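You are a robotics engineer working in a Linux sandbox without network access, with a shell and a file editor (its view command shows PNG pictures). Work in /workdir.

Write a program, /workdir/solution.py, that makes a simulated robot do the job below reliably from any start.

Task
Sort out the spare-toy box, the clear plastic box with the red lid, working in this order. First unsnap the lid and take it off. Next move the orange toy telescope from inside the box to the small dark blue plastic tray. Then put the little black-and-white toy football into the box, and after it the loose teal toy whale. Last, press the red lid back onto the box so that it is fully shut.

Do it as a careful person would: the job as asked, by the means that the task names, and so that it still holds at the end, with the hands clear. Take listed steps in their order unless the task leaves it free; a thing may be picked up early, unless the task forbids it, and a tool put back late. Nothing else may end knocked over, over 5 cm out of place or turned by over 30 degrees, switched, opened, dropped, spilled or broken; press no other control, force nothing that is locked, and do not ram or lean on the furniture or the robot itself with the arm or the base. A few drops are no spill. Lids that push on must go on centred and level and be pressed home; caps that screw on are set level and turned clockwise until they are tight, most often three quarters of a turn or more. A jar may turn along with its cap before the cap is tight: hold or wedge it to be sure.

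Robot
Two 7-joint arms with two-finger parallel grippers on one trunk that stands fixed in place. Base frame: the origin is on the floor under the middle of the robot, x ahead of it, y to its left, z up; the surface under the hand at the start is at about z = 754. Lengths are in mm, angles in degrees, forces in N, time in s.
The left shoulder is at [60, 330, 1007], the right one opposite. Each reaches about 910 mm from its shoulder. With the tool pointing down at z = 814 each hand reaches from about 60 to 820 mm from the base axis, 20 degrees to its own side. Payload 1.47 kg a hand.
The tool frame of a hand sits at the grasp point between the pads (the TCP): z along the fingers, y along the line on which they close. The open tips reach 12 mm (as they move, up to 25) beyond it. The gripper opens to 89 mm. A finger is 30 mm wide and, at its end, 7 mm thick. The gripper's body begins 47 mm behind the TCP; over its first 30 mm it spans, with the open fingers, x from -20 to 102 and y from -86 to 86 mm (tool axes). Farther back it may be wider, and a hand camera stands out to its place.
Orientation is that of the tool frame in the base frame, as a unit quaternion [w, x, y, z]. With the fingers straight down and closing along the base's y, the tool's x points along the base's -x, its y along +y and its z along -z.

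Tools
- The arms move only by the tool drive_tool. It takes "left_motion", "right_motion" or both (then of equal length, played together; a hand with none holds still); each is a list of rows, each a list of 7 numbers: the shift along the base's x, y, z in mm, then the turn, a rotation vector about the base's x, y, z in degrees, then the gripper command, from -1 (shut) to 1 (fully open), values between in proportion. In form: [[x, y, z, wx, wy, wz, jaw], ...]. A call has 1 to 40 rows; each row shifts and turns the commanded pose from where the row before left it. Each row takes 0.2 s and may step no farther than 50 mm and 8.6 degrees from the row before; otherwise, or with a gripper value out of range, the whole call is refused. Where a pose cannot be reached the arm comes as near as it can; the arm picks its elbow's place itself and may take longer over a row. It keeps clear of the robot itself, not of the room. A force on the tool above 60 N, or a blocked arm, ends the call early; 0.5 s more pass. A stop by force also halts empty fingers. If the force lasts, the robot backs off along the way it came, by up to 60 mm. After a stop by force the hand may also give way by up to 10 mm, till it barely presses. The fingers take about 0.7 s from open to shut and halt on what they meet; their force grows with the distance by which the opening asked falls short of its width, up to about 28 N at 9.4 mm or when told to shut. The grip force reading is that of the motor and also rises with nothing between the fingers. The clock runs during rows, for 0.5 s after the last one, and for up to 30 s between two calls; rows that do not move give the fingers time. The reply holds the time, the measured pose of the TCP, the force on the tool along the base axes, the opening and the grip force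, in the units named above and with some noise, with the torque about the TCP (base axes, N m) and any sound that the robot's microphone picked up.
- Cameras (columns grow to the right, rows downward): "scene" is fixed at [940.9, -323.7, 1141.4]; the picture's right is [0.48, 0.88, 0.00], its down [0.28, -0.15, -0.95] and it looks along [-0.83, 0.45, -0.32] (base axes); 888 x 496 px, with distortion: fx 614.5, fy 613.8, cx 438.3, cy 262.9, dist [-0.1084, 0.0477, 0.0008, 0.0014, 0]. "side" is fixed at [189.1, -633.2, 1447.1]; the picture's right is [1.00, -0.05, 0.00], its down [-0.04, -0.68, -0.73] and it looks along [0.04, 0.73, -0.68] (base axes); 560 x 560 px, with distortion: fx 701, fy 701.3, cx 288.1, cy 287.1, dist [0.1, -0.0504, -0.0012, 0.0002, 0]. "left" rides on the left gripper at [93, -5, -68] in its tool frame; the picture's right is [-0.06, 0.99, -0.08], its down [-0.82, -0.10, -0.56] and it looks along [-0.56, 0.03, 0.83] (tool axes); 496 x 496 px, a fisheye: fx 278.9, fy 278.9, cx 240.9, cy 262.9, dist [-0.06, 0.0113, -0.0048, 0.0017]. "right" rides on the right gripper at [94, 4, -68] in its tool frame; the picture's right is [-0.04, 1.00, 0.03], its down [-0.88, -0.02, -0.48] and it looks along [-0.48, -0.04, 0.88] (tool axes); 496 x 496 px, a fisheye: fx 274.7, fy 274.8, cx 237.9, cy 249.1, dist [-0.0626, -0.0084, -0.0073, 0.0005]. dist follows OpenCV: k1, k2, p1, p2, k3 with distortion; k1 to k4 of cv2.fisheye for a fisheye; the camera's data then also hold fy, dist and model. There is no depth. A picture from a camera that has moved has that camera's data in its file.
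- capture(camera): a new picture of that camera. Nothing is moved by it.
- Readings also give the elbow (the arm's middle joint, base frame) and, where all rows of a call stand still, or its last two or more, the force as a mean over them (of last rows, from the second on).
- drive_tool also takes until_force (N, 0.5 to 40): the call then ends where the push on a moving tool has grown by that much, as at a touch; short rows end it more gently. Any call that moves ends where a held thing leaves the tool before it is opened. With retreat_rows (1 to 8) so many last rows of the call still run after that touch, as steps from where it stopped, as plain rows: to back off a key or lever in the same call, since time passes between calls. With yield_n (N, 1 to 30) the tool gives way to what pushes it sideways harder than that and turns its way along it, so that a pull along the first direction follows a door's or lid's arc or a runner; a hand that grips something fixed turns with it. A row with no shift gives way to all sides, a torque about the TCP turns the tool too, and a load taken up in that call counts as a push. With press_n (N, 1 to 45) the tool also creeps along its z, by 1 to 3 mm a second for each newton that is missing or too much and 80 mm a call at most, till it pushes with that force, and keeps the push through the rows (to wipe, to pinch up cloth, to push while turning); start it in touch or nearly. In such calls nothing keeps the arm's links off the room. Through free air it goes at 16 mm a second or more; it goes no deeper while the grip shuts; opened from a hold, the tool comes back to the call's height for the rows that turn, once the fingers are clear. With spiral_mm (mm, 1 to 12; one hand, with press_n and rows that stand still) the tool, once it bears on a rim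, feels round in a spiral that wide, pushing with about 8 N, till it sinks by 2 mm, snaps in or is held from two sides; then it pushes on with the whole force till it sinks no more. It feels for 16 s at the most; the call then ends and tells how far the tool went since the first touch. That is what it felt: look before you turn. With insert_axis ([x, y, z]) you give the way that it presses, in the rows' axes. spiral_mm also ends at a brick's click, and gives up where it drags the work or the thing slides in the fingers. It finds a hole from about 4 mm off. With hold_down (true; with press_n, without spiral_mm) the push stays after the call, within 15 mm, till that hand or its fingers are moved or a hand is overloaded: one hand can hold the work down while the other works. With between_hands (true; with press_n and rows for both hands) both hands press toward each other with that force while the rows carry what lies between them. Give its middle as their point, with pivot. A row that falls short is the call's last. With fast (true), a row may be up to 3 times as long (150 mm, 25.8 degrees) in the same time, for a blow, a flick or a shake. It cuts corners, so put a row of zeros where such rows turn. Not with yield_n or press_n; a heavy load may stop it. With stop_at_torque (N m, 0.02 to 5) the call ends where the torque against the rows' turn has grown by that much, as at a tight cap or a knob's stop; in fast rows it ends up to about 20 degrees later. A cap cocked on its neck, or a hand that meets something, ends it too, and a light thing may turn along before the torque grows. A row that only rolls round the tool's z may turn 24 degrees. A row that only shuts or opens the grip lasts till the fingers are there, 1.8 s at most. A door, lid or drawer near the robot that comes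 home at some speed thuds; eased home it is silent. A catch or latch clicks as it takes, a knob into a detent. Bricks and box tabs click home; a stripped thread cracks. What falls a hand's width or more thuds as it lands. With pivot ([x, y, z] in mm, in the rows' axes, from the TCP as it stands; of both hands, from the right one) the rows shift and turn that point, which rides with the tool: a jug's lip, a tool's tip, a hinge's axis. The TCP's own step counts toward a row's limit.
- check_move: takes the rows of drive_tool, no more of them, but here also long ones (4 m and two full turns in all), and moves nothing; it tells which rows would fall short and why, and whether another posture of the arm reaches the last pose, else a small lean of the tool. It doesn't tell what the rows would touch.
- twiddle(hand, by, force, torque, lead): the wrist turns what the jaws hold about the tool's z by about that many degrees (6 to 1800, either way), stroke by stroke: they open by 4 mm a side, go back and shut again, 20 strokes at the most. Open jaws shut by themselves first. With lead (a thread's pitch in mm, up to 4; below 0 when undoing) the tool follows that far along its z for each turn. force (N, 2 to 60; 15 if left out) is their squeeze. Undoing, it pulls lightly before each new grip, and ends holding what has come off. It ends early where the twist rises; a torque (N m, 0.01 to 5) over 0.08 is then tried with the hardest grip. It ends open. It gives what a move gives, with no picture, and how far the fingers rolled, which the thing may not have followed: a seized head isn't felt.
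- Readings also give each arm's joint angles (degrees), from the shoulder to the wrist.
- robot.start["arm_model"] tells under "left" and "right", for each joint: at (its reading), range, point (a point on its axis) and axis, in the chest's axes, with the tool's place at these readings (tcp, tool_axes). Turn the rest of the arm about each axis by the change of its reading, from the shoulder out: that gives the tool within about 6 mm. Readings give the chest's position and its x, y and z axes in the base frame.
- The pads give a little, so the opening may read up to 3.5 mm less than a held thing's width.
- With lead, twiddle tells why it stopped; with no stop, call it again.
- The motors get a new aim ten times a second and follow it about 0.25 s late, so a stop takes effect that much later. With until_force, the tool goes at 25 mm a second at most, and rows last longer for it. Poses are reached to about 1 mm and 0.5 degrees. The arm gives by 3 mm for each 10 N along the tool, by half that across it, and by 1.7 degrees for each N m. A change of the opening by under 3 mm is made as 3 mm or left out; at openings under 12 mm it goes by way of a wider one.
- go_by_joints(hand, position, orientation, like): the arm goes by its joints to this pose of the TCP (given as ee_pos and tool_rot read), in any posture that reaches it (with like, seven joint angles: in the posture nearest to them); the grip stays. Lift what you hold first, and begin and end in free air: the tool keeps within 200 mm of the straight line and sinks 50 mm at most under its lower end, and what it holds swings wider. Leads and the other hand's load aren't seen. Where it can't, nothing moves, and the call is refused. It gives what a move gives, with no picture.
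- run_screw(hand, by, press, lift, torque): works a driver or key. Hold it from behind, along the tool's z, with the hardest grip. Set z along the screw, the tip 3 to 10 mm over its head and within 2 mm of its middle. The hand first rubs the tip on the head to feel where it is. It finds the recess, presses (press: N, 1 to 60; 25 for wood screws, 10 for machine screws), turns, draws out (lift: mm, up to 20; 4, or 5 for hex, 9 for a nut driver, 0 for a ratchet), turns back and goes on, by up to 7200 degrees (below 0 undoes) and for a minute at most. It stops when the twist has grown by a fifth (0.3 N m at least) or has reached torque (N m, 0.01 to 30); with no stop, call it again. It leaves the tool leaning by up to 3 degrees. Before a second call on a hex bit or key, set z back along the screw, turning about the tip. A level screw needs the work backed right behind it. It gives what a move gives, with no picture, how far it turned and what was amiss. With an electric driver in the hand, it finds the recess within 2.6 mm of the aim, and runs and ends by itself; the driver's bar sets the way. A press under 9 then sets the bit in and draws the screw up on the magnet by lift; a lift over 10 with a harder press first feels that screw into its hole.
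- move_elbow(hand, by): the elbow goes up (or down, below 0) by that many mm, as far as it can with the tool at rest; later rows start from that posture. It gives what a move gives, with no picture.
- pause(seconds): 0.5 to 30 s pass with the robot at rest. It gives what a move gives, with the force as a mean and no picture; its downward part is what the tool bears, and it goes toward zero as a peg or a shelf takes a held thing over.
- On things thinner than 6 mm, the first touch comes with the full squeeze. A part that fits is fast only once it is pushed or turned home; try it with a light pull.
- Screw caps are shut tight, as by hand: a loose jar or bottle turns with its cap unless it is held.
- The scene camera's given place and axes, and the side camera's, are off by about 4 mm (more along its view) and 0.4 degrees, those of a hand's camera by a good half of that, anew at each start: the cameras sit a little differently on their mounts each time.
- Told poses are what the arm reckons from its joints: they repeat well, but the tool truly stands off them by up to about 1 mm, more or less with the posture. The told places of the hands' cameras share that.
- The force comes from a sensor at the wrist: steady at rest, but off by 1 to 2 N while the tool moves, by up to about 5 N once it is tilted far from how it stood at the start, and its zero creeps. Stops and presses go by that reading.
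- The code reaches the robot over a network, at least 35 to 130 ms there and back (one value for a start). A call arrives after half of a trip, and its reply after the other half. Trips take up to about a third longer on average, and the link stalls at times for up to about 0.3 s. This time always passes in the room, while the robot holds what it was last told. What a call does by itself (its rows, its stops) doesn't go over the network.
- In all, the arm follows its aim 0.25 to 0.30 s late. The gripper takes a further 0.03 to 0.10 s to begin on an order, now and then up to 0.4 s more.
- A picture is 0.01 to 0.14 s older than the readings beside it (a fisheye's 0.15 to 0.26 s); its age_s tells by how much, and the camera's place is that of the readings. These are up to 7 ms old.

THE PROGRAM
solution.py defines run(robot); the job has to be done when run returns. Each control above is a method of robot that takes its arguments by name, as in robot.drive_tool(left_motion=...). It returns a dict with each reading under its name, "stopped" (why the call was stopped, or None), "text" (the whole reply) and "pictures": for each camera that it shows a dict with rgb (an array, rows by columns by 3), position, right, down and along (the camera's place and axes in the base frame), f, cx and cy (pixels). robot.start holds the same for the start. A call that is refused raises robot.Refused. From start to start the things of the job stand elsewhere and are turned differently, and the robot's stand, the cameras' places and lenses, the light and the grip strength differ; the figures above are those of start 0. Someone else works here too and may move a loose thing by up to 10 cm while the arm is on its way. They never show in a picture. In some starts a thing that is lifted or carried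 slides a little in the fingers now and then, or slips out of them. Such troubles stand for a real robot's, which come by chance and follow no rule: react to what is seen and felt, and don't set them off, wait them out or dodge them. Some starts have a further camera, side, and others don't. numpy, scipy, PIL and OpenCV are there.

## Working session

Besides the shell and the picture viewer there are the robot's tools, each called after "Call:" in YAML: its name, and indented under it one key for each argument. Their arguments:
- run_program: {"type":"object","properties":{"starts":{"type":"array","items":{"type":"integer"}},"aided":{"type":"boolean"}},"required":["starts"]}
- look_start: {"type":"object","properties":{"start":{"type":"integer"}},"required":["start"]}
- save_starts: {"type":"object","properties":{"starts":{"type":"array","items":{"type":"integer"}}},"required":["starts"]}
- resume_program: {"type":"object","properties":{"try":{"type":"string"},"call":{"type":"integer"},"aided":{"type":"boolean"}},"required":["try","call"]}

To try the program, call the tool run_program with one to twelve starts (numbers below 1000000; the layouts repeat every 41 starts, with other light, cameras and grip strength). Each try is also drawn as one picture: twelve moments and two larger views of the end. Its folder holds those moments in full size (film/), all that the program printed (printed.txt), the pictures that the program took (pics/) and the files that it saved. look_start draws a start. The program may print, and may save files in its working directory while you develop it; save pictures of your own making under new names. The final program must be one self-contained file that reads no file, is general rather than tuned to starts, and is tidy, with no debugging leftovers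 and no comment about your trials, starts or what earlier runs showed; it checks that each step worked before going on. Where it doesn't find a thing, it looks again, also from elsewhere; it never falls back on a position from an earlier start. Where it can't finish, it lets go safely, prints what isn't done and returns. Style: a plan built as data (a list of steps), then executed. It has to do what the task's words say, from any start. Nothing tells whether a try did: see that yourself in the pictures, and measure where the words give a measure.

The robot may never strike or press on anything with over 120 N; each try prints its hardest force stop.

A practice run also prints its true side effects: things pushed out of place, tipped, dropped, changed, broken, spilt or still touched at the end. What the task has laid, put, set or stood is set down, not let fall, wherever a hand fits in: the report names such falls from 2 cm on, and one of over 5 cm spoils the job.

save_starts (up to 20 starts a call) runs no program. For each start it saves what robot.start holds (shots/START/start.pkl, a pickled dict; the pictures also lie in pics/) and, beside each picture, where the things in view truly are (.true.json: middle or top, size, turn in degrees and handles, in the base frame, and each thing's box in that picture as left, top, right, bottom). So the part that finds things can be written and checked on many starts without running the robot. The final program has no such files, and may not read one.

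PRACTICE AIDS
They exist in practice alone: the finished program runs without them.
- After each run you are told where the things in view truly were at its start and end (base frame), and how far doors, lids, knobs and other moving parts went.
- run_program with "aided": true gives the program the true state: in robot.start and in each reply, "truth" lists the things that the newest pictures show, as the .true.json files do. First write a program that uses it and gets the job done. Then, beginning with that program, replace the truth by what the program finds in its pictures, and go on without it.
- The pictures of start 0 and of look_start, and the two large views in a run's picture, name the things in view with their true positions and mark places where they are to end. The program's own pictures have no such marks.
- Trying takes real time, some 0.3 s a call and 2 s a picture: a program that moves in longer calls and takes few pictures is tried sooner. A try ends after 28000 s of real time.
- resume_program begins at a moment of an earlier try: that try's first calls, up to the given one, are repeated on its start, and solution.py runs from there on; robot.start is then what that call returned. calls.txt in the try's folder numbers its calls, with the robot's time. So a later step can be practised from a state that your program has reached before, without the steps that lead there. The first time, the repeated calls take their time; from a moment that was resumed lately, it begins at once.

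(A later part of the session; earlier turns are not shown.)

```bash
cd /workdir/dev && cat p1_head.py p2_find.py
```

```text
"""Sorts out the spare-toy box: lid off, telescope out, football and whale in, lid on.

The lid is wider than the jaws open, so the left hand pinches its raised rim while the right
hand holds the box by its narrow end. The right hand then moves the toys. Things are found with
the hand cameras, and heights by touch. Lengths are in mm, angles in degrees, forces in N.
"""
import itertools
import re
import time
from dataclasses import dataclass, field, replace
from typing import Callable

import cv2
import numpy as np
from scipy import ndimage
from scipy.optimize import least_squares
from scipy.spatial.transform import Rotation

UP = np.array([0.0, 0.0, 1.0])

MAX_ROWS = 40
PICTURE_AGE = 0.25      # seconds by which a picture may lag behind the hand
FULL_OPENING = 89.0
EMPTY_OPENING = 4.0     # jaws that shut farther than this hold nothing
FINGER_WIDTH = 30.0
FINGER_THICKNESS = 14.0
KNUCKLE_THICKNESS = 30.0
TIP_REACH = 25.0        # from the TCP to the fingertips where they reach farthest
UPRIGHT_REACH = 700.0   # from the shoulder's axis; farther out the tool has to lean
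PLUMB_REACH = 450.0     # at this distance from that axis the upper arm can stand upright
TABLE_GUESS = 754.0
TRAVEL_HEIGHT = 85.0    # fingertips over the table, clear of the box

LID_SIZE = (170.0, 97.5)
LEANING_SIZE = (170.0, 80.0)    # of a lid that leans on the box, seen from above
LID_CORNER = 28.0
LID_HEIGHT = 17.0
LID_RECESS = 4.0        # the middle of the lid lies this far under its rim
LID_RIM = 12.0          # width of the raised rim
LID_TAB = 10.0          # the tab hangs this far under the lid's skirt
BOX_SIZE = (162.0, 89.5)
BOX_CORNER = 25.0
BOX_HEIGHT = 60.5
SHUT_HEIGHT = 68.0      # of the box with its lid on
TRAY_HEIGHT = 24.0
FLOOR_HEIGHT = 4.0      # of the floors of the box and the tray


class Setback(Exception):
    """Something did not go as it should; the step has to be begun anew."""


# ---------------------------------------------------------------------------------- geometry

def direction(angle):
    """The level unit vector with this heading."""
    return np.array([np.cos(np.radians(angle)), np.sin(np.radians(angle)), 0.0])


def heading_of(vector):
    return float(np.degrees(np.arctan2(vector[1], vector[0])))


def wrap(angle, period=360.0):
    return (angle + period / 2) % period - period / 2


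def turn(rotation_vector):
    return Rotation.from_rotvec(rotation_vector, degrees=True).as_matrix()


def turn_between(start, end):
    return Rotation.from_matrix(end @ start.T).as_rotvec(degrees=True)


def at_height(point, z):
    return np.array([point[0], point[1], z], float)


def level_distance(a, b):
    return float(np.hypot(a[0] - b[0], a[1] - b[1]))


def patch(centre, heading, along, across, step=6.0):
    """Points that fill a level rectangle, given by its ranges along and across a heading."""
    a, b = np.meshgrid(*(np.linspace(low, high, int((high - low) / step) + 2)
                         for low, high in (along, across)))
    return centre + np.outer(a, direction(heading)) + np.outer(b, direction(heading + 90))


def rounded_outline(size, corner, step):
    """Points and outward normals round a level rectangle with rounded corners."""
    half = np.array([size[0] / 2 - corner, size[1] / 2 - corner, 0.0])
    hubs = half * np.array([[1, -1, 0], [1, 1, 0], [-1, 1, 0], [-1, -1, 0], [1, -1, 0]])
    bases, normals = [], []
    for side, (start, end) in enumerate(zip(hubs, hubs[1:])):
        for share in np.arange(0, 1, step / np.linalg.norm(end - start)):
            bases.append(start + share * (end - start))
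            normals.append(direction(90 * side))
        for angle in np.arange(0, 90, np.degrees(step / corner)):
            bases.append(end)
            normals.append(direction(90 * side + angle))
    return np.array(bases) + corner * np.array(normals), np.array(normals)


@dataclass
class Thing:
    """Where a thing is: the middle of a toy, or of the top of the lid, the box or the tray."""
    centre: np.ndarray
    heading: float
    size: tuple
    score: float = 1.0
    tilt: np.ndarray = field(default_factory=lambda: np.zeros(3))

    @property
    def axes(self):
        return turn(self.tilt) @ turn(UP * self.heading)

    def point(self, along=0.0, across=0.0, up=0.0):
        return self.centre + self.axes @ (along, across, up)

    def gap(self, points):
        """Level distance of points from the thing's outline, below zero inside it."""
        corner = min(self.size) / 5
        local = np.abs((points - self.centre) @ turn(UP * self.heading))[..., :2]
        beyond = local - np.array(self.size) / 2 + corner
        return (np.linalg.norm(np.maximum(beyond, 0), axis=-1)
                + np.minimum(beyond.max(axis=-1), 0) - corner)


class Grid:
    """A level raster; its rows run along x and its columns along y."""

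    def __init__(self, centre, half_size, step):
        half = np.broadcast_to(half_size, 2)
        self.step = step
        self.corner = np.asarray(centre[:2], float) - half
        self.shape = tuple(int(2 * h / step) + 1 for h in half)

    def place(self, cells, z):
        level = self.corner + np.asarray(cells) * self.step
        return np.concatenate([level, np.full(level.shape[:-1] + (1,), z)], axis=-1)

    def points(self, z):
        return self.place(np.moveaxis(np.indices(self.shape), 0, -1), z)

    def read(self, raster, points):
        cells = (np.atleast_2d(points)[:, :2] - self.corner) / self.step
        return ndimage.map_coordinates(raster, cells.T, order=0)

    def disc(self, diameter):
        cells = int(diameter / self.step) // 2 * 2 + 1
        return cv2.getStructuringElement(cv2.MORPH_ELLIPSE, (cells, cells))


# ----------------------------------------------------------------------------------- cameras

class View:
    """A picture of a hand camera. `mount` is that camera's correction: a shift and a turn."""

    def __init__(self, picture, tcp, tool_axes, opening, mount):
        self.picture, self.tcp, self.tool_axes, self.mount = picture, tcp, tool_axes, mount
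        self.rgb = np.asarray(picture["rgb"], np.float32)
        self.usable = self._unobstructed(opening)

    @property
    def origin(self):
        return np.asarray(self.picture["position"]) + self.tool_axes @ self.mount[:3]

    @property
    def axes(self):
        told = np.column_stack([self.picture[name] for name in ("right", "down", "along")])
        return turn(self.tool_axes @ self.mount[3:]) @ told

    def project(self, points):
        """Columns, rows and angles off the axis (in radians) of points in the base frame."""
        x, y, z = np.moveaxis((points - self.origin) @ self.axes, -1, 0)
        radius = np.maximum(np.hypot(x, y), 1e-9)
        angle = np.minimum(np.arctan2(radius, z), 1.4)
        lens = self.picture
        scale = angle * np.polyval([*lens["dist"][3::-1], 1.0], angle ** 2) / radius
        return lens["f"] * scale * x + lens["cx"], lens["fy"] * scale * y + lens["cy"], angle

    def sample(self, points):
        """The colours at a 2-D array of points, and which of these are in sight."""
        columns, rows, angle = (part.astype(np.float32) for part in self.project(points))
        seen = cv2.remap(self.usable, columns, rows, cv2.INTER_NEAREST) > 0
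        return cv2.remap(self.rgb, columns, rows, cv2.INTER_LINEAR), seen & (angle < 1.2)

    def _unobstructed(self, opening):
        """The pixels inside the lens's circle that the hand's own gripper does not cover."""
        mask = np.zeros(self.rgb.shape[:2], np.uint8)
        lit = cv2.findNonZero((cv2.blur(self.rgb.max(axis=2), (5, 5)) > 25).astype(np.uint8))
        if lit is not None:
            cv2.fillConvexPoly(mask, cv2.convexHull(lit), 1)
        mask = cv2.erode(mask, np.ones((11, 11), np.uint8))
        inner, end = opening / 2 - 2, finger_reach(opening)
        parts = [((-18, 18), (inner, inner + 16), (end - 45, end + 3)),
                 ((-12, 12), (inner, inner + 32), (end - 65, end - 36)),
                 ((-25, 26), (0, 60), (-62, -44)),
                 ((-10, 10), (0, inner + 46), (-62, -40))]
        for part, side in itertools.product(parts, (1, -1)):
            block = np.array(list(itertools.product(*(np.linspace(*span, 5) for span in part))))
            columns, rows, _ = self.project(self.tcp + block * (1, side, 1) @ self.tool_axes.T)
            hull = cv2.convexHull(np.column_stack([columns, rows]).astype(np.int32))
            cv2.fillConvexPoly(mask, hull, 0)
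        return mask


def finger_reach(opening):
    """How far the fingertips stand beyond the TCP; they swing on links as the jaws open."""
    link = 55.0
    return TIP_REACH - link + np.sqrt(link ** 2 - (opening / 2 - 10.0) ** 2)


def blur(image, sigma):
    return cv2.GaussianBlur(np.asarray(image, np.float32), (0, 0), sigma)


def table_grain(view, grid, z):
    """The table's pattern seen from above, and where the view shows the table's colours."""
    colours, seen = view.sample(grid.points(z))
    red, green, blue = np.moveaxis(blur(colours, 1.0), -1, 0)
    reddish = seen & (red > green) & (red > 0.85 * blue)
    level = np.log(red + 10)
    spread = 6.0 / grid.step
    local_mean = blur(level * reddish, spread) / (blur(reddish, spread) + 1e-3)
    return (level - local_mean) * reddish, reddish


def grain_matches(views, grid, z, search):
    """For pairs of views, the rays (in camera axes) that meet at the same spots of the grain."""
    half, margin = int(22 / grid.step), int(search / grid.step)
    edge = half + margin
    grains = [table_grain(view, grid, z) for view in views]
    for first, second in itertools.combinations(range(len(views)), 2):
        (grain, valid), (other_grain, other_valid) = grains[first], grains[second]
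        shared = ndimage.minimum_filter(valid & other_valid, 2 * half + 1)
        cells, other_cells = [], []
        for i, j in itertools.product(*(range(edge, n - edge, 2 * half) for n in grid.shape)):
            if not shared[i, j]:
                continue
            fit = cv2.matchTemplate(other_grain[i - edge:i + edge + 1, j - edge:j + edge + 1],
                                    grain[i - half:i + half + 1, j - half:j + half + 1],
                                    cv2.TM_CCOEFF_NORMED)
            a, b = np.unravel_index(fit.argmax(), fit.shape)
            if fit[a, b] > 0.8 and 0 < min(a, b) and max(a, b) < 2 * margin:
                cells.append((i, j))
                other_cells.append((i + a - margin + peak_offset(fit[a - 1:a + 2, b]),
                                    j + b - margin + peak_offset(fit[a, b - 1:b + 2])))
        if cells:
            yield [(view, (grid.place(spots, z) - view.origin) @ view.axes)
                   for view, spots in ((views[first], cells), (views[second], other_cells))]


def peak_offset(values):
    """Where a parabola through three samples peaks, counted from the middle one."""
    before, middle, after = values
    return 0.5 * (after - before) / np.maximum(2 * middle - before - after, 1e-6)


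def calibrate(views, mounts, grid, table, table_doubt):
    """Corrects the camera mounts till all views agree on the grain; gives the table's height."""
    doubts = np.r_[np.tile([3.0, 3.0, 3.0, 0.3, 0.3, 0.3], len(mounts)), table_doubt]

    def apply(values):
        for mount, part in zip(mounts, values[:-1].reshape(-1, 6)):
            mount[:] = part
        return table + values[-1]

    def on_table(view, rays, z):
        rays, origin = rays @ view.axes.T, view.origin
        return origin[:2] + rays[:, :2] * (z - origin[2]) / rays[:, 2:]

    def misfit(values, matches):
        z = apply(values)
        apart = np.concatenate([(on_table(*a, z) - on_table(*b, z)).ravel() for a, b in matches])
        return np.r_[np.sign(apart) * np.sqrt(np.log1p(apart ** 2)), values / doubts]

    values = np.r_[np.concatenate(mounts), 0.0]
    for search in (30.0, 8.0):
        matches = list(grain_matches(views, grid, apply(values), search))
        if matches:
            values = least_squares(misfit, values, x_scale=doubts, args=(matches,)).x
    return apply(values)


class TableMap:
    """Where the table is bare: wherever two views show the same grain at its height."""

    def __init__(self, views, grid, z):
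        self.grid = grid
        bare = np.zeros(grid.shape, bool)
        spread = 8.0 / grid.step
        grains = [table_grain(view, grid, z) for view in views]
        for (a, a_valid), (b, b_valid) in itertools.combinations(grains, 2):
            power = np.sqrt(blur(a * a, spread) * blur(b * b, spread))
            bare |= a_valid & b_valid & (blur(a * b, spread) > 0.8 * power + 1e-4)
        bare = cv2.morphologyEx(bare.astype(np.uint8), cv2.MORPH_OPEN, grid.disc(30))
        bare = cv2.morphologyEx(bare, cv2.MORPH_CLOSE, grid.disc(40))
        labels, _ = ndimage.label(bare)
        if not labels.any():
            raise Setback("the table is not in sight")
        self.bare = labels == 1 + np.bincount(labels.ravel())[1:].argmax()
        hull = cv2.convexHull(cv2.findNonZero(self.bare.astype(np.uint8)))
        self.extent = cv2.fillConvexPoly(np.zeros_like(bare), hull, 1) > 0
        self.past_edge = np.maximum.accumulate(self.extent, axis=0)

    def exempt(self, thing):
        """Leaves out a thing whose place is kept track of by itself."""
        self.bare |= self.extent & (thing.gap(self.grid.points(0.0)) < 35)

    def bare_share(self, points):
        return self.grid.read(self.bare, points).mean()

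    def clutter_share(self, points):
        return (self.grid.read(self.past_edge, points) > self.grid.read(self.bare, points)).mean()


# ---------------------------------------------------------------------------- finding things

def paleness(colours):
    """Rises from the red table to the milky plastic of the box."""
    return colours[..., 1:2] + 0.3 * colours[..., 2:3] - 0.8 * colours[..., 0:1]


def tint(colours):
    """The colours with little weight on their white part, so that highlights hardly count."""
    return colours @ np.array([[1.0, 0.0, 0.3], [-1.0, 2.0, 0.0], [0.0, -2.0, 0.0]], np.float32)


def plain_redness(colours):
    """Near 1 on the lid, lower on the table's grain, and near 0 on what is not red."""
    slopes = np.gradient(tint(colours), axis=(0, 1))
    roughness = blur(np.sqrt(np.square(slopes).sum(axis=(0, 3))), 1.5)
    redness = np.interp(colours[..., 0] / (colours[..., 1] + 1), (1.05, 1.3), (0, 1))
    return redness / (1 + (roughness / 4) ** 2)


def search_outline(view, grid, z, size, corner, clear):
    """The best place for the level outline of the clear box, or else of the plain red lid."""
    colours, seen = view.sample(grid.points(z))
    colours = blur(colours, 0.8)
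    seen = ndimage.binary_erosion(seen, iterations=2)
    slope_x, slope_y = np.gradient((paleness if clear else tint)(colours), axis=(0, 1))
    edges = []
    for cos, sin, _ in map(direction, np.arange(0, 360, 15)):
        outward = slope_x * cos + slope_y * sin
        across = -outward[..., 0] if clear else np.linalg.norm(outward, axis=2)
        along = np.linalg.norm(slope_y * cos - slope_x * sin, axis=2)
        edges.append((across - along) / (np.abs(across) + along + 4) * seen)

    pad = int(max(size) / grid.step)
    edges = [np.pad(edge.astype(np.float32), pad) for edge in edges]
    plain_red = np.pad(seen * plain_redness(colours), pad)

    def shifted(raster, offset):
        i, j = np.rint(offset[:2] / grid.step).astype(int) + pad
        return raster[i:i + grid.shape[0], j:j + grid.shape[1]]

    points, normals = rounded_outline(size, corner, 10.0)
    best = None
    for heading in np.arange(-90.0, 90.0, 3.0):
        axes = turn(UP * heading)
        score = sum(shifted(edges[round((heading + heading_of(normal)) / 15) % 24], axes @ point)
                    for point, normal in zip(points, normals)) / len(points)
        if not clear:
            inside = patch(np.zeros(3), heading, (-55, 55), (-20, 20), 25.0)
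            score *= 0.2 + 0.8 * sum(shifted(plain_red, point) for point in inside) / len(inside)
        cell = np.unravel_index(score.argmax(), score.shape)
        if best is None or score[cell] > best.score:
            best = Thing(grid.place(cell, z), heading, size, float(score[cell]))
    return best


def fit_outline(view, thing, corner, clear, tilt_doubts=(0.01, 0.01)):
    """Fits an outline to the edges in a view, with leeway to tilt about its long and short axes.

    The score of the result is the share of the outline in sight that lies on an edge.
    """
    upper, lower = (1.0, 4.0) if clear else (3.0, LID_HEIGHT)
    outline, normals = rounded_outline(thing.size, corner, 3.0)
    doubts = np.array([30.0, 30.0, 30.0, 30.0, *tilt_doubts])

    def moved(change):
        return replace(thing, centre=thing.centre + change[:3], heading=thing.heading + change[3],
                       tilt=thing.tilt + turn(UP * thing.heading)[:, :2] @ change[4:])

    def misses(change, silhouette, planes):
        pose = moved(change)
        return ((pose.centre + silhouette @ pose.axes.T - view.origin) * planes).sum(axis=1)

    def misfit(change, silhouette, planes):
        miss = misses(change, silhouette, planes) / 0.6
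        return np.r_[np.sign(miss) * np.sqrt(np.log1p(miss ** 2)), change / doubts]

    change = np.zeros(6)
    for search in (7.0, 4.0, 3.0, 3.0):
        pose = moved(change)
        facing = (((view.origin - pose.centre) @ pose.axes - outline) * normals).sum(axis=1) > 0
        silhouette = outline - np.outer(np.where(facing, lower, upper), UP)
        points, outward = pose.centre + silhouette @ pose.axes.T, normals @ pose.axes.T
        offsets = np.arange(-search, search + 0.1, 0.25)
        colours, seen = view.sample(points[:, None] + offsets[:, None] * outward[:, None])
        slope = ndimage.gaussian_filter1d(colours, 2.0, axis=1, order=1, mode="nearest")
        strength = -paleness(slope)[..., 0] if clear else np.linalg.norm(tint(slope), axis=2)
        strength = ndimage.uniform_filter1d(np.sqrt(strength.clip(0)), 5, axis=0, mode="wrap")
        found = offsets[(strength * (1 - 0.3 * (offsets / search) ** 2)).argmax(axis=1)]
        planes = np.cross(points + found[:, None] * outward - view.origin,
                          np.cross(pose.axes[:, 2], outward))
        planes /= np.linalg.norm(planes, axis=1, keepdims=True)
        in_sight = seen.all(axis=1)
        evidence = (silhouette[in_sight], planes[in_sight])
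        change = least_squares(misfit, change, x_scale=doubts, args=evidence).x
    on_edge = np.abs(misses(change, *evidence)) < 0.7
    return replace(moved(change), score=on_edge.sum() / max(len(on_edge), 0.7 * len(outline)))


def blobs(mask, grid, z, areas):
    """The connected parts of a mask with an area in a range, each with its cells."""
    labels, _ = ndimage.label(mask)
    for label, window in enumerate(ndimage.find_objects(labels), 1):
        cells = np.argwhere(labels[window] == label) + [part.start for part in window]
        if areas[0] < len(cells) * grid.step ** 2 < areas[1]:
            middle, sides, angle = cv2.minAreaRect(cells.astype(np.float32))
            heading = wrap(angle if sides[0] >= sides[1] else angle + 90, 180)
            size = tuple((side + 1) * grid.step for side in sorted(sides, reverse=True))
            yield Thing(grid.place(middle, z), heading, size), cells


def blue_shades(view, grid, z):
    """How bluish a view is, if at all, and the hue there: 0 for pure blue, 1 for cyan."""
    colours, seen = view.sample(grid.points(z))
    red, green, blue = np.moveaxis(blur(colours, 0.7), -1, 0)
    blueness = seen * (1 - (1.35 * red + 15) / (blue + 1)).clip(0)
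    return blueness, (green - red) / np.maximum(blue - red, 1)


def closeness(value, ideal, tolerance):
    return float(np.exp(-0.5 * ((value - ideal) / tolerance) ** 2))


def ramp(value, nothing, full):
    return float(np.clip((value - nothing) / (full - nothing), 0, 1))


def rated(view, lid, rough):
    """Scores a fitted lid by its edges and by how plain and red its face is."""
    face = Grid((0, 0), (62, 26), 2.0).points(-LID_RECESS)
    colours, seen = view.sample(lid.centre + face @ lid.axes.T)
    plain_red = plain_redness(blur(colours, 0.8))[seen].sum() / max(seen.sum(), 1)
    return replace(lid, score=ramp(lid.score, 0.55, 1.0) * ramp(rough.score, 0.1, 0.36)
                   * ramp(plain_red, 0.35, 0.65))


def lid_candidates(view, grid, table):
    """Plain red outlines, at the height of the box or lying lower.

    Each is fitted from several first guesses, since a stripe of the table can pass for an edge.
    """
    for height in (SHUT_HEIGHT, LID_HEIGHT + LID_TAB / 2):
        rough = search_outline(view, grid, table + height - 3, LID_SIZE, LID_CORNER, clear=False)
        fits = [fit_lid(view, replace(rough, centre=rough.point(along, 0, up)))
                for along, up in ((0, 3), (-5, -2), (5, -2))]
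        yield rated(view, max(fits, key=lambda lid: lid.score), rough)


def loose_lid_candidates(view, grid, table):
    """A lid that is off may also lean on one of its long sides."""
    lids = list(lid_candidates(view, grid, table))
    if max(lid.score for lid in lids) < 0.75:
        rough = search_outline(view, grid, table + 42, LEANING_SIZE, LID_CORNER, clear=False)
        for lean, shift in itertools.product((-58, -46, -34, -20, 20, 40), range(-12, 13, 6)):
            lid = replace(rough, centre=rough.point(0, shift), size=LID_SIZE,
                          tilt=lean * direction(rough.heading))
            lid = fit_lid(view, replace(lid, centre=lid.point(up=LID_HEIGHT / 2)))
            lowest = min(lid.point(0, side * LID_SIZE[1] / 2, -LID_HEIGHT)[2] for side in (1, -1))
            lid.score *= 0.97 * ramp(lowest - table, -20, -6)
            lids.append(rated(view, lid, rough))
    return lids


def fit_lid(view, lid, tilt_doubts=(5.0, 5.0)):
    return fit_outline(view, lid, LID_CORNER, False, tilt_doubts)


def box_candidates(view, grid, table):
    """The milky rim of the open box."""
    rough = search_outline(view, grid, table + BOX_HEIGHT, BOX_SIZE, BOX_CORNER, clear=True)
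    box = fit_outline(view, rough, BOX_CORNER, clear=True)
    yield replace(box, score=ramp(box.score, 0.6, 0.95) * ramp(rough.score, 0.25, 0.5))


def tray_candidates(view, grid, table):
    """Deep blue, filled rectangles."""
    z = table + TRAY_HEIGHT
    blueness, hue = blue_shades(view, grid, z)
    mask = ndimage.binary_fill_holes((blueness > 0) & (hue < 0.6)).astype(np.uint8)
    mask = cv2.morphologyEx(mask, cv2.MORPH_OPEN, grid.disc(12))
    for tray, cells in blobs(mask, grid, z, (6000, 20000)):
        filled = len(cells) * grid.step ** 2 / np.prod(tray.size)
        yield replace(tray, score=closeness(filled, 1, 0.15) * closeness(tray.size[0], 140, 28)
                      * closeness(tray.size[1], 84, 20))


def whale_candidates(view, grid, table):
    """Teal patches of the whale's size; the heading points to the thick end."""
    z = table + 8
    blueness, hue = blue_shades(view, grid, z)
    for low, high in ((0.36, 1.1), (0.5, 1.35)):
        mask = ndimage.binary_fill_holes((blueness > 0) & (low < hue) & (hue < high))
        depth = ndimage.distance_transform_edt(mask)
        for whale, cells in blobs(mask, grid, z, (150, 1100)):
            index, middle = tuple(cells.T), cells.mean(axis=0)
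            forward = np.linalg.eigh(np.cov(cells.T))[1][:, 1]
            forward *= np.copysign(1.0, depth[index] ** 3 @ (cells - middle) @ forward)
            middle += forward * np.percentile((cells - middle) @ forward, (0.5, 99.5)).mean()
            teal = np.interp(np.median(hue[index]), (0.38, 0.58, 1.0, 1.35), (0, 1, 1, 0))
            score = (teal * ramp(np.median(blueness[index]), 0.02, 0.14)
                     * closeness(whale.size[0], 39, 10)
                     * closeness(depth[index].max() * grid.step, 8.7, 2.0))
            yield Thing(grid.place(middle, z), heading_of(forward), (39.0, 25.0), score)


def football_candidates(view, grid, table):
    """Small white discs with dark spots."""
    diameter = 17.0
    z = table + diameter / 2 + 1
    colours, seen = view.sample(grid.points(z))
    red, green, blue = np.moveaxis(colours, -1, 0)
    white = np.minimum(np.minimum(green, blue), 1.2 * red) - 0.7 * (red - green).clip(0)
    white = white.clip(1) * seen
    coolness = green / (red + 1)
    filled = cv2.morphologyEx(white, cv2.MORPH_CLOSE, grid.disc(9))
    solid = cv2.morphologyEx(filled, cv2.MORPH_OPEN, grid.disc(9))
    ground = cv2.morphologyEx(filled, cv2.MORPH_OPEN, grid.disc(27))
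    standout = blur((solid - ground) / (solid + 20), 3 / grid.step)
    peaks = (standout > 0.1) & (standout == cv2.dilate(standout, grid.disc(diameter)))
    for cell in np.argwhere(peaks):
        around = patch(grid.place(cell, z), 0, (-13, 13), (-13, 13), grid.step)
        level = grid.read(filled, around)
        inside = around[level > (solid[tuple(cell)] + ground[tuple(cell)]) / 2]
        if len(inside) < 20:
            continue
        centre = inside.mean(axis=0)
        narrow, wide = 4 * np.sqrt(np.linalg.eigvalsh(np.cov(inside[:, :2].T)).clip(0))
        core = around[np.linalg.norm(around - centre, axis=1) < 6.5]
        shades = grid.read(white, core)
        median, bright = np.percentile(shades, (60, 90))
        spots = np.percentile(shades / (grid.read(filled, core) + 1), 4)
        faintest = np.interp(np.linalg.norm(view.origin - centre), (190, 340), (0.76, 1.0))
        hue = np.median(grid.read(coolness, core)[shades >= median])
        ring = centre + diameter * np.array([direction(a) for a in range(0, 360, 10)])
        outside = np.percentile(grid.read(filled, ring), 75)
        score = (closeness(narrow, 16, 3.5) * closeness(wide, 18, 5)
                 * ramp(spots, faintest, faintest - 0.28) * ramp(outside / (median + 1), 1.0, 0.7)
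                 * ramp(hue, 0.8, 0.95) * ramp(hue, 1.8, 1.5) * ramp(bright, 50, 100)
                 * grid.read(seen, ring).mean() ** 2)
        yield Thing(centre, 0.0, (diameter, diameter), float(score))


def telescope_candidates(view, grid, table):
    """Orange bars with a green band; the heading points from the band to the longer part."""
    z = table + FLOOR_HEIGHT + 10
    colours, seen = view.sample(grid.points(z))
    red, green, blue = np.moveaxis(blur(colours, 0.7), -1, 0)
    orange = seen * (red > 1.05 * green) * ((green - blue) / (green + 20)).clip(0)
    banded = seen & (green > 1.15 * red + 5) & (green > 1.1 * blue)
    for band, _ in blobs(banded, grid, z, (50, 450)):
        around = patch(band.centre, 0, (-14, 14), (-14, 14), grid.step)
        level = np.percentile(grid.read(orange, around), 85)
        close = np.linalg.norm(grid.points(z) - band.centre, axis=2) < 48
        mask = (close & (banded | (orange > max(0.6 * level, 0.1)))).astype(np.uint8)
        mask = cv2.morphologyEx(mask, cv2.MORPH_CLOSE, grid.disc(5))

        def bar_fit(pose):
            heading, shift = pose
            middle = band.centre + shift * direction(heading)
            inner = patch(middle, heading, (-32, 32), (-5, 5), 2.0)
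            flanks = patch(middle, heading, (-30, 30), (-15, 15), 2.0)[[*range(32), *range(-32, 0)]]
            return grid.read(mask, inner).mean() - 0.5 * grid.read(mask, flanks).mean()

        poses = np.array(list(itertools.product(np.arange(-90, 90, 4.0), np.arange(-9, 10, 1.5))))
        fits = np.array([bar_fit(pose) for pose in poses])
        best = poses[fits.argmax()]
        alike = (fits > fits.max() - 0.04) & (np.abs(poses[:, 0] - best[0]) < 20)
        heading, shift = poses[alike].mean(axis=0)
        yield Thing(band.centre + shift * direction(heading), heading + 180 * (shift < 0),
                    (66.0, 21.0), float(fits.max()))
```

```bash
cd /workdir/dev && cat p3_arm.py; sed -n 1,330p p4_job.py
```

```text
# -------------------------------------------------------------------------------------- arms

@dataclass
class Pose:
    """A hand's pose: its fingertips, the way its camera looks, and its tilt from upright."""
    tip: np.ndarray
    heading: float
    tilt: np.ndarray = field(default_factory=lambda: np.zeros(3))

    @classmethod
    def of_tool(cls, tcp, axes):
        hinge = np.cross(axes[:, 2], UP)
        sine = np.linalg.norm(hinge)
        tilt = hinge / max(sine, 1e-9) * np.degrees(np.arctan2(sine, -axes[2, 2]))
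        return cls(tcp + TIP_REACH * axes[:, 2], heading_of(turn(-tilt) @ -axes[:, 0]), tilt)

    @property
    def axes(self):
        return turn(self.tilt) @ turn(UP * self.heading) @ np.diag([-1.0, 1.0, -1.0])

    @property
    def tcp(self):
        return self.tip - TIP_REACH * self.axes[:, 2]

    def shifted(self, shift):
        return replace(self, tip=self.tip + shift)

    def raised_to(self, z):
        return replace(self, tip=at_height(self.tip, z))

    def toward(self, other, share):
        return Pose(self.tip + share * (other.tip - self.tip),
                    self.heading + share * wrap(other.heading - self.heading),
                    self.tilt + share * (other.tilt - self.tilt))


class Arm:
    """One arm with its gripper and camera. Both arms share the readings and the sounds heard."""

    def __init__(self, robot, side, readings, sounds):
        self.robot, self.side, self.readings, self.sounds = robot, side, readings, sounds
        self.sign = 1.0 if side == "left" else -1.0
        self.shoulder = np.add(readings["chest position"], readings["arm_model"][side]["point"][0])
        self.mount = np.zeros(6)
        self.aim = self.pose
        self.asked_opening = self.opening

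    def reading(self, name):
        return np.asarray(self.readings[f"{self.side}_{name}"], float)

    @property
    def pose(self):
        axes = Rotation.from_quat(np.roll(self.reading("tool_rot"), -1)).as_matrix()
        return Pose.of_tool(self.reading("ee_pos"), axes)

    @property
    def opening(self):
        return float(self.reading("gripper_width"))

    def distance_to(self, pose):
        return float(np.linalg.norm(self.pose.tip - pose.tip))

    def radius(self, point):
        return level_distance(point, self.shoulder)

    def roll(self, pose):
        """About the last joint's angle at a pose: zero where the camera faces the shoulder."""
        return wrap(pose.heading - heading_of(self.shoulder - pose.tip))

    @property
    def present_roll(self):
        joint = self.sign * self.reading("joint angles")[-1]
        return joint + wrap(self.roll(self.aim) - joint)

    def over(self, tip, heading):
        """The hand pointing down at a place: upright, or leaning out where that is too far."""
        outward = heading_of(tip - self.shoulder)
        lean = np.clip((self.radius(tip) - UPRIGHT_REACH) / 4, 0, 35)
        return Pose(np.asarray(tip, float), heading, lean * direction(outward - 90))

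    def path(self, waypoints, step):
        """One pose for each row on the way through the waypoints, within the wrist's range."""
        path, start, start_roll = [], self.aim, self.present_roll
        for end in waypoints:
            swing = self.roll(end) - start_roll
            shares = np.linspace(0, 1, 21)

            def along(share):
                pose = start.toward(end, share)
                facing = heading_of(self.shoulder - pose.tip)
                return replace(pose, heading=facing + start_roll + share * swing)

            turning = max(np.linalg.norm(turn_between(along(a).axes, along(b).axes)) / (b - a)
                          for a, b in zip(shares, shares[1:]))
            rows = int(max(np.linalg.norm(end.tcp - start.tcp) / step, turning / 8)) + 1
            path += [along((row + 1) / rows) for row in range(rows)]
            start, start_roll = end, self.roll(end)
        return path

    def drive(self, path, **options):
        """Runs the rows of a path; gives the reason if they were stopped."""
        jaw = float(np.clip(2 * self.asked_opening / FULL_OPENING - 1, -1, 1))
        for first in range(0, len(path), MAX_ROWS):
            part = path[first:first + MAX_ROWS]
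            rows = np.array([[*(b.tcp - a.tcp), *turn_between(a.axes, b.axes), jaw]
                             for a, b in zip([self.aim] + part, part)])
            reply = self.robot.drive_tool(**{f"{self.side}_motion": rows.tolist()}, **options)
            self.take_in(reply)
            self.aim = self.pose if reply["stopped"] else self.likely_aim(part[-1])
            if reply["stopped"]:
                return reply["stopped"]
        return None

    def likely_aim(self, asked):
        """The pose that the next rows count from: the one asked for, unless that was too far."""
        if self.distance_to(asked) < 2.5:
            return asked.toward(self.pose, 0.2)
        return asked if np.linalg.norm(self.reading("contact_force")) > 4 else self.pose

    def take_in(self, reply):
        self.readings.update(reply)
        for heard in re.findall(r"heard:(.*)", reply["text"]):
            self.sounds.extend(re.findall(r"[a-z]+", heard))

    def move(self, *waypoints, opening=None, step=45.0, tolerance=8.0, **options):
        """Goes through the waypoints, and makes sure that the hand got there."""
        if opening is not None:
            self.asked_opening = opening
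        stopped = self.drive(self.path(waypoints, step), **options)
        if stopped:
            raise Setback(f"the {self.side} arm was {stopped}")
        if self.distance_to(waypoints[-1]) > tolerance:
            raise Setback(f"the {self.side} hand fell short of its aim")

    def unwind(self):
        """Stands the upper arm upright and turns it about itself, back to the usual posture."""
        self.take_in(self.robot.move_elbow(hand=self.side, by=150))
        outward = heading_of(self.aim.tip - self.shoulder)
        reply = self.robot.go_by_joints(
            hand=self.side, position=self.reading("ee_pos").tolist(),
            orientation=self.reading("tool_rot").tolist(),
            like=[-self.sign * outward, 0, 0, 125, 0, 55, self.sign * self.roll(self.aim)])
        self.take_in(reply)
        self.aim = self.pose
        if reply["stopped"]:
            raise Setback(f"the {self.side} arm was {reply['stopped']}")

    def feel(self, path, force):
        """Follows a path till the hand meets something; tells whether it did."""
        stopped = self.drive(path, until_force=force)
        if stopped and "force" not in stopped:
            raise Setback(f"the {self.side} arm was {stopped}")
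        return bool(stopped)

    def touch_down(self, expected, force=1.5, beyond=7.0, up=UP):
        """Lowers the hand till it touches; gives how far over the expected height that was.

        An early touch counts only if it is felt twice, since motion disturbs the force reading.
        """
        base, last = self.aim.shifted(-(self.aim.tip @ up) * up), np.inf
        while True:
            z = self.aim.tip @ up
            near = min(z - 1.5, expected + 9)
            levels = np.r_[np.arange(z - 3, near, -4.5), np.arange(near, expected - beyond, -1.5)]
            if not self.feel([base.shifted(level * up) for level in levels], force):
                raise Setback(f"the {self.side} hand felt nothing under it")
            over = self.pose.tip @ up - expected
            if over < 3 or over > last - 1.5:
                return over
            last = over

    def set_jaws(self, opening):
        self.asked_opening = opening
        self.drive([self.aim])
        return self.opening

    def look(self):
        time.sleep(PICTURE_AGE)
        reply = self.robot.capture(camera=self.side)
        self.take_in(reply)
        return View(reply["pictures"][self.side], self.pose.tcp, self.pose.axes, self.opening,
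                    self.mount)


# --------------------------------------------------------------------------------------- job

FINDERS = {"lid": (lid_candidates, 2.0), "loose lid": (loose_lid_candidates, 2.0),
           "box": (box_candidates, 2.0), "tray": (tray_candidates, 1.0),
           "telescope": (telescope_candidates, 1.0), "football": (football_candidates, 1.0),
           "whale": (whale_candidates, 1.0)}
TOYS = ("telescope", "football", "whale")
CONTAINERS = ("box", "tray")
WORKSPACE = ((500.0, 0.0), (380.0, 600.0))      # its middle and half its size
LOOKOUTS = [("left", 430, 260, 90), ("right", 430, -140, -90), ("left", 400, 200, 180),
            ("right", 480, -150, 180), ("right", 330, -60, -90), ("right", 480, 60, -90)]
LOOKOUT_HEIGHT = 310.0
HINT, SURE = 0.25, 0.55                         # scores of a sight worth a closer look, or a grip
RIM_OFFSET = (LID_SIZE[1] - LID_RIM) / 2        # from the lid's middle to the pinch
PINCH_OPENING = LID_RIM + 10.0
LID_DROOP = 2.0                                 # by this angle its free side hangs from the pinch
UNSNAP_SPOT = -40.0                             # along the lid: over the hand that holds the box
HOLD_TILT = 68.0
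WRIST_CLEARANCE = 182.0                         # of the holding wrist from the left arm's column
PRESS_DRIFT = 7.0                               # a pressing hand strays outward as its arm gives
HEADINGS = np.arange(0, 360, 7.5)
TOY_MARGINS = (10.0, 7.0, 4.5)                  # between a toy and each open finger
TIP_CLEARANCE = 2.0                             # a held toy stands out this far under the fingers


@dataclass(frozen=True)
class Grip:
    """A way to take a toy: where along it, with the hand turned by how much, give or take."""
    along: float
    width: float
    angle: float = 0.0
    slack: float = 10.0


GRIPS = {"telescope": [Grip(6, 21), Grip(-8, 21), Grip(20, 21)],
         "football": [Grip(0, 17, slack=300)],
         "whale": [Grip(-15, 19, slack=7), Grip(0, 40, angle=90, slack=4), Grip(7, 27)]}


def rim_pose(lid, up, along=0.0):
    """The left hand over the rim of the lid's left side."""
    return Pose(lid.point(along, RIM_OFFSET, up), lid.heading + 180, lid.tilt)


def pinched_lid(pose, along=0.0):
    """Where the lid is when a hand at this pose pinches its rim."""
    rim = Thing(pose.tip, wrap(pose.heading - 180), LID_SIZE, tilt=pose.tilt)
    return replace(rim, centre=rim.point(-along, -RIM_OFFSET, LID_RECESS))


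def holding_pose(box, along, across, z):
    """The right hand, nearly level and with its camera up, pointing at the box's near end."""
    return Pose(at_height(box.point(along, across), z), box.heading + 180,
                HOLD_TILT * direction(box.heading - 90))


class Job:
    """What is known of the table and the things on it, and the actions that the plan calls."""

    def __init__(self, robot):
        self.robot = robot
        self.sounds = []
        readings = dict(robot.start)
        self.arms = {side: Arm(robot, side, readings, self.sounds) for side in ("left", "right")}
        self.left, self.right = self.arms.values()
        self.table = TABLE_GUESS
        self.survey_views = []
        self.map = None
        self.things = {}
        self.held = {}
        self.view = None
        self.box_home = None
        self.box_held_at = None
        self.lid_shut = True
        self.pinch_spot = 0.0
        self.failed_grips = []
        self.attempt = 0

    def perform(self, step):
        """Tries a step till it has worked, starting afresh from empty hands after a setback."""
        for self.attempt in range(step.attempts):
            try:
                self.let_go()
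                step.action(self, *step.arguments)
                return True
            except (Setback, self.robot.Refused) as setback:
                print(f"{step.title}: {setback}")
        return False

    # ---- moving about

    def travel(self, arm, goal, opening=None):
        """Goes to a pose over the things on the table, turning where the camera has room."""
        level = self.table + TRAVEL_HEIGHT
        if arm.aim.tip[2] < level - 5 and level_distance(arm.aim.tip, goal.tip) > 10:
            arm.move(arm.aim.raised_to(level), step=20.0)
        end = goal.raised_to(max(goal.tip[2], level))
        route = [end]
        if self.map and self.swept_clutter(arm, route) > 0.2:
            rolls = np.clip(arm.present_roll, -170, 170), arm.roll(end)
            spots = [arm.aim.toward(end, share).tip - (back, 0, 0)
                     for share in (0, 0.5, 1) for back in (0, 100)]
            detours = [[arm.over(spot, heading_of(arm.shoulder - spot) + roll) for roll in rolls]
                       + [end] for spot in spots if arm.radius(spot) > 220]
            route = min([route] + detours, key=lambda route: self.swept_clutter(arm, route)
                        + 0.03 * len(arm.path(route, 45.0)))
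        step = 30.0 if arm in self.held else 45.0
        arm.move(*route, opening=opening, step=step, tolerance=np.inf)
        if arm.distance_to(end) > 8 or abs(arm.reading("joint angles")[0]) > 160:
            self.unwind(arm, end)
            arm.move(end, step=step)
        if goal.tip[2] < end.tip[2]:
            arm.move(goal, step=5.0, until_force=4)

    def unwind(self, arm, goal):
        """Frees an arm whose joints have run to their ends, high up on its way to a goal."""
        outward = direction(heading_of(goal.tip - arm.shoulder))
        tip = at_height(arm.shoulder + PLUMB_REACH * outward, self.table + TRAVEL_HEIGHT + 50)
        heading = min(HEADINGS, key=lambda heading: self.camera_clutter(Pose(tip, heading))
                      + (arm.roll(Pose(tip, heading)) / 200) ** 4
                      + abs(wrap(heading - goal.heading)) / 1000)
        arm.move(Pose(tip, heading), step=30.0, tolerance=30.0)
        arm.unwind()

    def swept_clutter(self, arm, route):
        return sum(self.camera_clutter(pose) for pose in arm.path(route, 45.0)
                   if pose.tip[2] < self.table + 220)

    def camera_clutter(self, pose):
        return self.map.clutter_share(patch(pose.tip, pose.heading, (-150, -60), (-45, 45), 15.0))

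    def rest(self, arm):
        tip = np.array([300.0, arm.sign * 450.0, self.table + 270.0])
        if np.linalg.norm(arm.aim.tip - tip) > 20:
            self.travel(arm, Pose(tip, heading_of(arm.shoulder - tip)))

    def engage(self, arm):
        """Leaves the room over the table to one arm."""
        self.rest(self.left if arm is self.right else self.right)

    def crowding(self, points, names, margin):
        """How deep the points reach into the named things and a margin round them."""
        return sum(max(margin - self.things[name].gap(points).min(), 0)
                   for name in names if name in self.things)

    def awkwardness(self, arm, pose):
        """A cost for turning the wrist far, and for bringing the camera low over clutter."""
        roll = arm.roll(pose)
        return (8 * self.camera_clutter(pose) + 10 * max(abs(roll) - 150, 0)
                + abs(roll - arm.present_roll) / 300)

    def best_heading(self, arm, tip, wanted, slack):
        """A heading near the wanted line that suits the arm."""
        return min(wanted + HEADINGS, key=lambda heading: self.awkwardness(arm, Pose(tip, heading))
                   + (wrap(heading - wanted, 180) / slack) ** 2)

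    def free_place(self, name, thing, preferred):
        """The place nearest to the preferred one where a thing can lie on the bare table."""
        half = np.array(thing.size) / 2 + 12
        others = [other for other in self.things if other != name]

        def cost(centre):
            area = patch(centre, thing.heading, (-half[0], half[0]), (-half[1], half[1]), 10.0)
            return (level_distance(centre, preferred) + 1500 * (1 - self.map.bare_share(area))
                    + 20 * self.crowding(area, others, 25)
                    + 100 * self.camera_clutter(rim_pose(replace(thing, centre=centre), 0)))

        return min([preferred, *patch(preferred, thing.heading, (-150, 150), (-300, 150), 20.0)],
                   key=cost)

    def let_go(self):
        """Sets down whatever the hands hold, and lifts them clear."""
        self.listen()
        if self.held.get(self.left) == "lid" and self.lid_shut:
            self.release(self.left)
        for arm, name in list(self.held.items()):
            if name == "box":
                continue
            if arm.opening < EMPTY_OPENING:
                self.note_loss(arm)
            elif name == "lid":
                self.set_lid_aside()
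            else:
                self.set_toy_aside(arm, name)
        if self.held.get(self.right) == "box":
            self.release_box()

    def note_loss(self, arm):
        """What has slipped out of a hand is to be sought under that hand."""
        name = self.held.pop(arm)
        if name == "lid":
            self.things[name] = pinched_lid(arm.pose, self.pinch_spot)
        else:
            self.things[name].centre = arm.pose.tip

    def release(self, arm):
        arm.set_jaws(arm.opening + 11)
        self.held.pop(arm, None)
        arm.move(arm.aim.raised_to(max(self.table + TRAVEL_HEIGHT, arm.aim.tip[2] + 25)), step=20.0)

    def withdraw(self):
        for arm in self.arms.values():
            self.rest(arm)

    # ---- looking

    def survey(self):
        """Corrects the cameras, maps the bare table and finds the things on it."""
        views = [arm.look() for arm in self.arms.values()]
        for side, x, y, heading in LOOKOUTS[:3]:
            arm = self.arms[side]
            arm.move(Pose(np.array([x, y, self.table + LOOKOUT_HEIGHT]), heading))
            views.append(arm.look())
        self.survey_views = views
        self.table = self.calibrate(10.0)
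        self.map = TableMap(views, Grid(*WORKSPACE, 2.0), self.table)
        for name in ("lid", "tray", "whale", "football"):
            if self.spot(name, views, *WORKSPACE, HINT):
                self.map.exempt(self.things[name])

    def calibrate(self, table_doubt):
        return calibrate(self.survey_views, [arm.mount for arm in self.arms.values()],
                         Grid(*WORKSPACE, 2.0), self.table, table_doubt)

    def spot(self, name, views, middle, half_size, least_score=SURE):
        """The likeliest sight of a thing in a region, if any; it stands free, not in clutter."""
        finder, step = FINDERS["loose lid" if name == "lid" and not self.lid_shut else name]
        grid = Grid(middle, half_size, step)
        sights = [thing for view in views for thing in finder(view, grid, self.table)]
        for thing in sights:
            reach = thing.size[0] / 2 + 40
            ground = patch(thing.centre, 0.0, (-reach, reach), (-reach, reach))
            if name not in TOYS:
                ground = ground[thing.gap(ground) > 20]
            thing.score *= ((1 - self.map.clutter_share(ground))
                            * ramp(self.map.bare_share(ground), 0.1, 0.4))

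        def credit(thing):
            last = self.things.get(name)
            moved = level_distance(thing.centre, last.centre) if last else np.inf
            return thing.score * (1 + 0.3 * closeness(moved, 0, 15))

        sights = [thing for thing in sights if thing.score > least_score]
        best = max(sights, key=credit, default=None)
        if best:
            self.things[name] = best
        return best

    def search(self, arm, name):
        """Looks for a thing all over the table, from one lookout after another."""
        best_score = HINT
        for side, x, y, heading in sorted(LOOKOUTS, key=lambda lookout: lookout[0] != arm.side):
            scout = self.arms[side]
            self.engage(scout)
            self.travel(scout, Pose(np.array([x, y, self.table + LOOKOUT_HEIGHT]), heading))
            if self.spot(name, [scout.look()], *WORKSPACE, best_score):
                best_score = self.things[name].score
            if best_score > SURE:
                break
        if best_score == HINT:
            raise Setback(f"the {name} is nowhere in sight")
        self.engage(arm)

    def locate(self, arm, name, viewpoint, opening=None):
        """Looks at a thing from close by, and follows it if it is not where it was last seen."""
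        self.engage(arm)
        lost = name not in self.things
        for least_score in np.linspace(SURE, SURE - 0.2, 6):
            if lost:
                self.search(arm, name)
            expected = self.things[name]
            self.travel(arm, viewpoint(expected), opening)
            self.view = arm.look()
            found = self.spot(name, [self.view], expected.centre, 130 + expected.size[0] / 2, HINT)
            moved = found and level_distance(found.centre, expected.centre) > 20
            if found and not moved and found.score > least_score:
                return found
            lost = not moved
        raise Setback(f"the {name} cannot be made out from close by")

    def locate_lid(self):
        return self.locate(self.left, "lid", self.overview, PINCH_OPENING)

    def overview(self, thing):
        """The left hand with its camera straight over the lid or the box."""
        tip = thing.centre - 50 * direction(thing.heading) + 80 * UP
        return self.left.over(tip, thing.heading + 180)

    def locate_container(self, arm, name):
        def viewpoint(container):
            past = 40.0 if name == "box" else 58.0
            return self.peering_pose(arm, container, self.heading_in(arm, name), past)

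        return self.locate(arm, name, viewpoint)

    def peering_pose(self, arm, thing, heading, past=40.0):
        """The hand a little past a thing, so that its camera looks down on it steeply."""
        tip = at_height(thing.centre + past * direction(heading), self.table + TRAVEL_HEIGHT)
        return arm.over(tip, heading)

    def heading_in(self, arm, name):
        """The jaws open along the box, which is too narrow for them, but across the tray."""
        container = self.things[name]
        if name == "box":
            return self.best_heading(arm, container.centre, container.heading + 90, 3.0)
        return self.best_heading(arm, container.centre, container.heading, 20.0)

    def lies_in(self, name, container):
        return (container in self.things
                and self.things[container].gap(self.things[name].centre) < -3)

    # ---- the lid

    def take_off_lid(self):
        lid = self.locate_lid()
        if self.lid_shut:
            for name in ("tray", "whale", "football"):
                self.spot(name, [self.view], lid.centre, 250)
            self.pinch(replace(lid, tilt=np.zeros(3)), UNSNAP_SPOT)
            self.steady_box()
            self.unsnap()
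        elif self.lies_aside(lid):
            return
        else:
            self.pinch(lid)
        self.let_go()
        if not self.lies_aside(self.locate_lid()):
            raise Setback("the lid does not lie beside the box")

    def lies_aside(self, lid):
```

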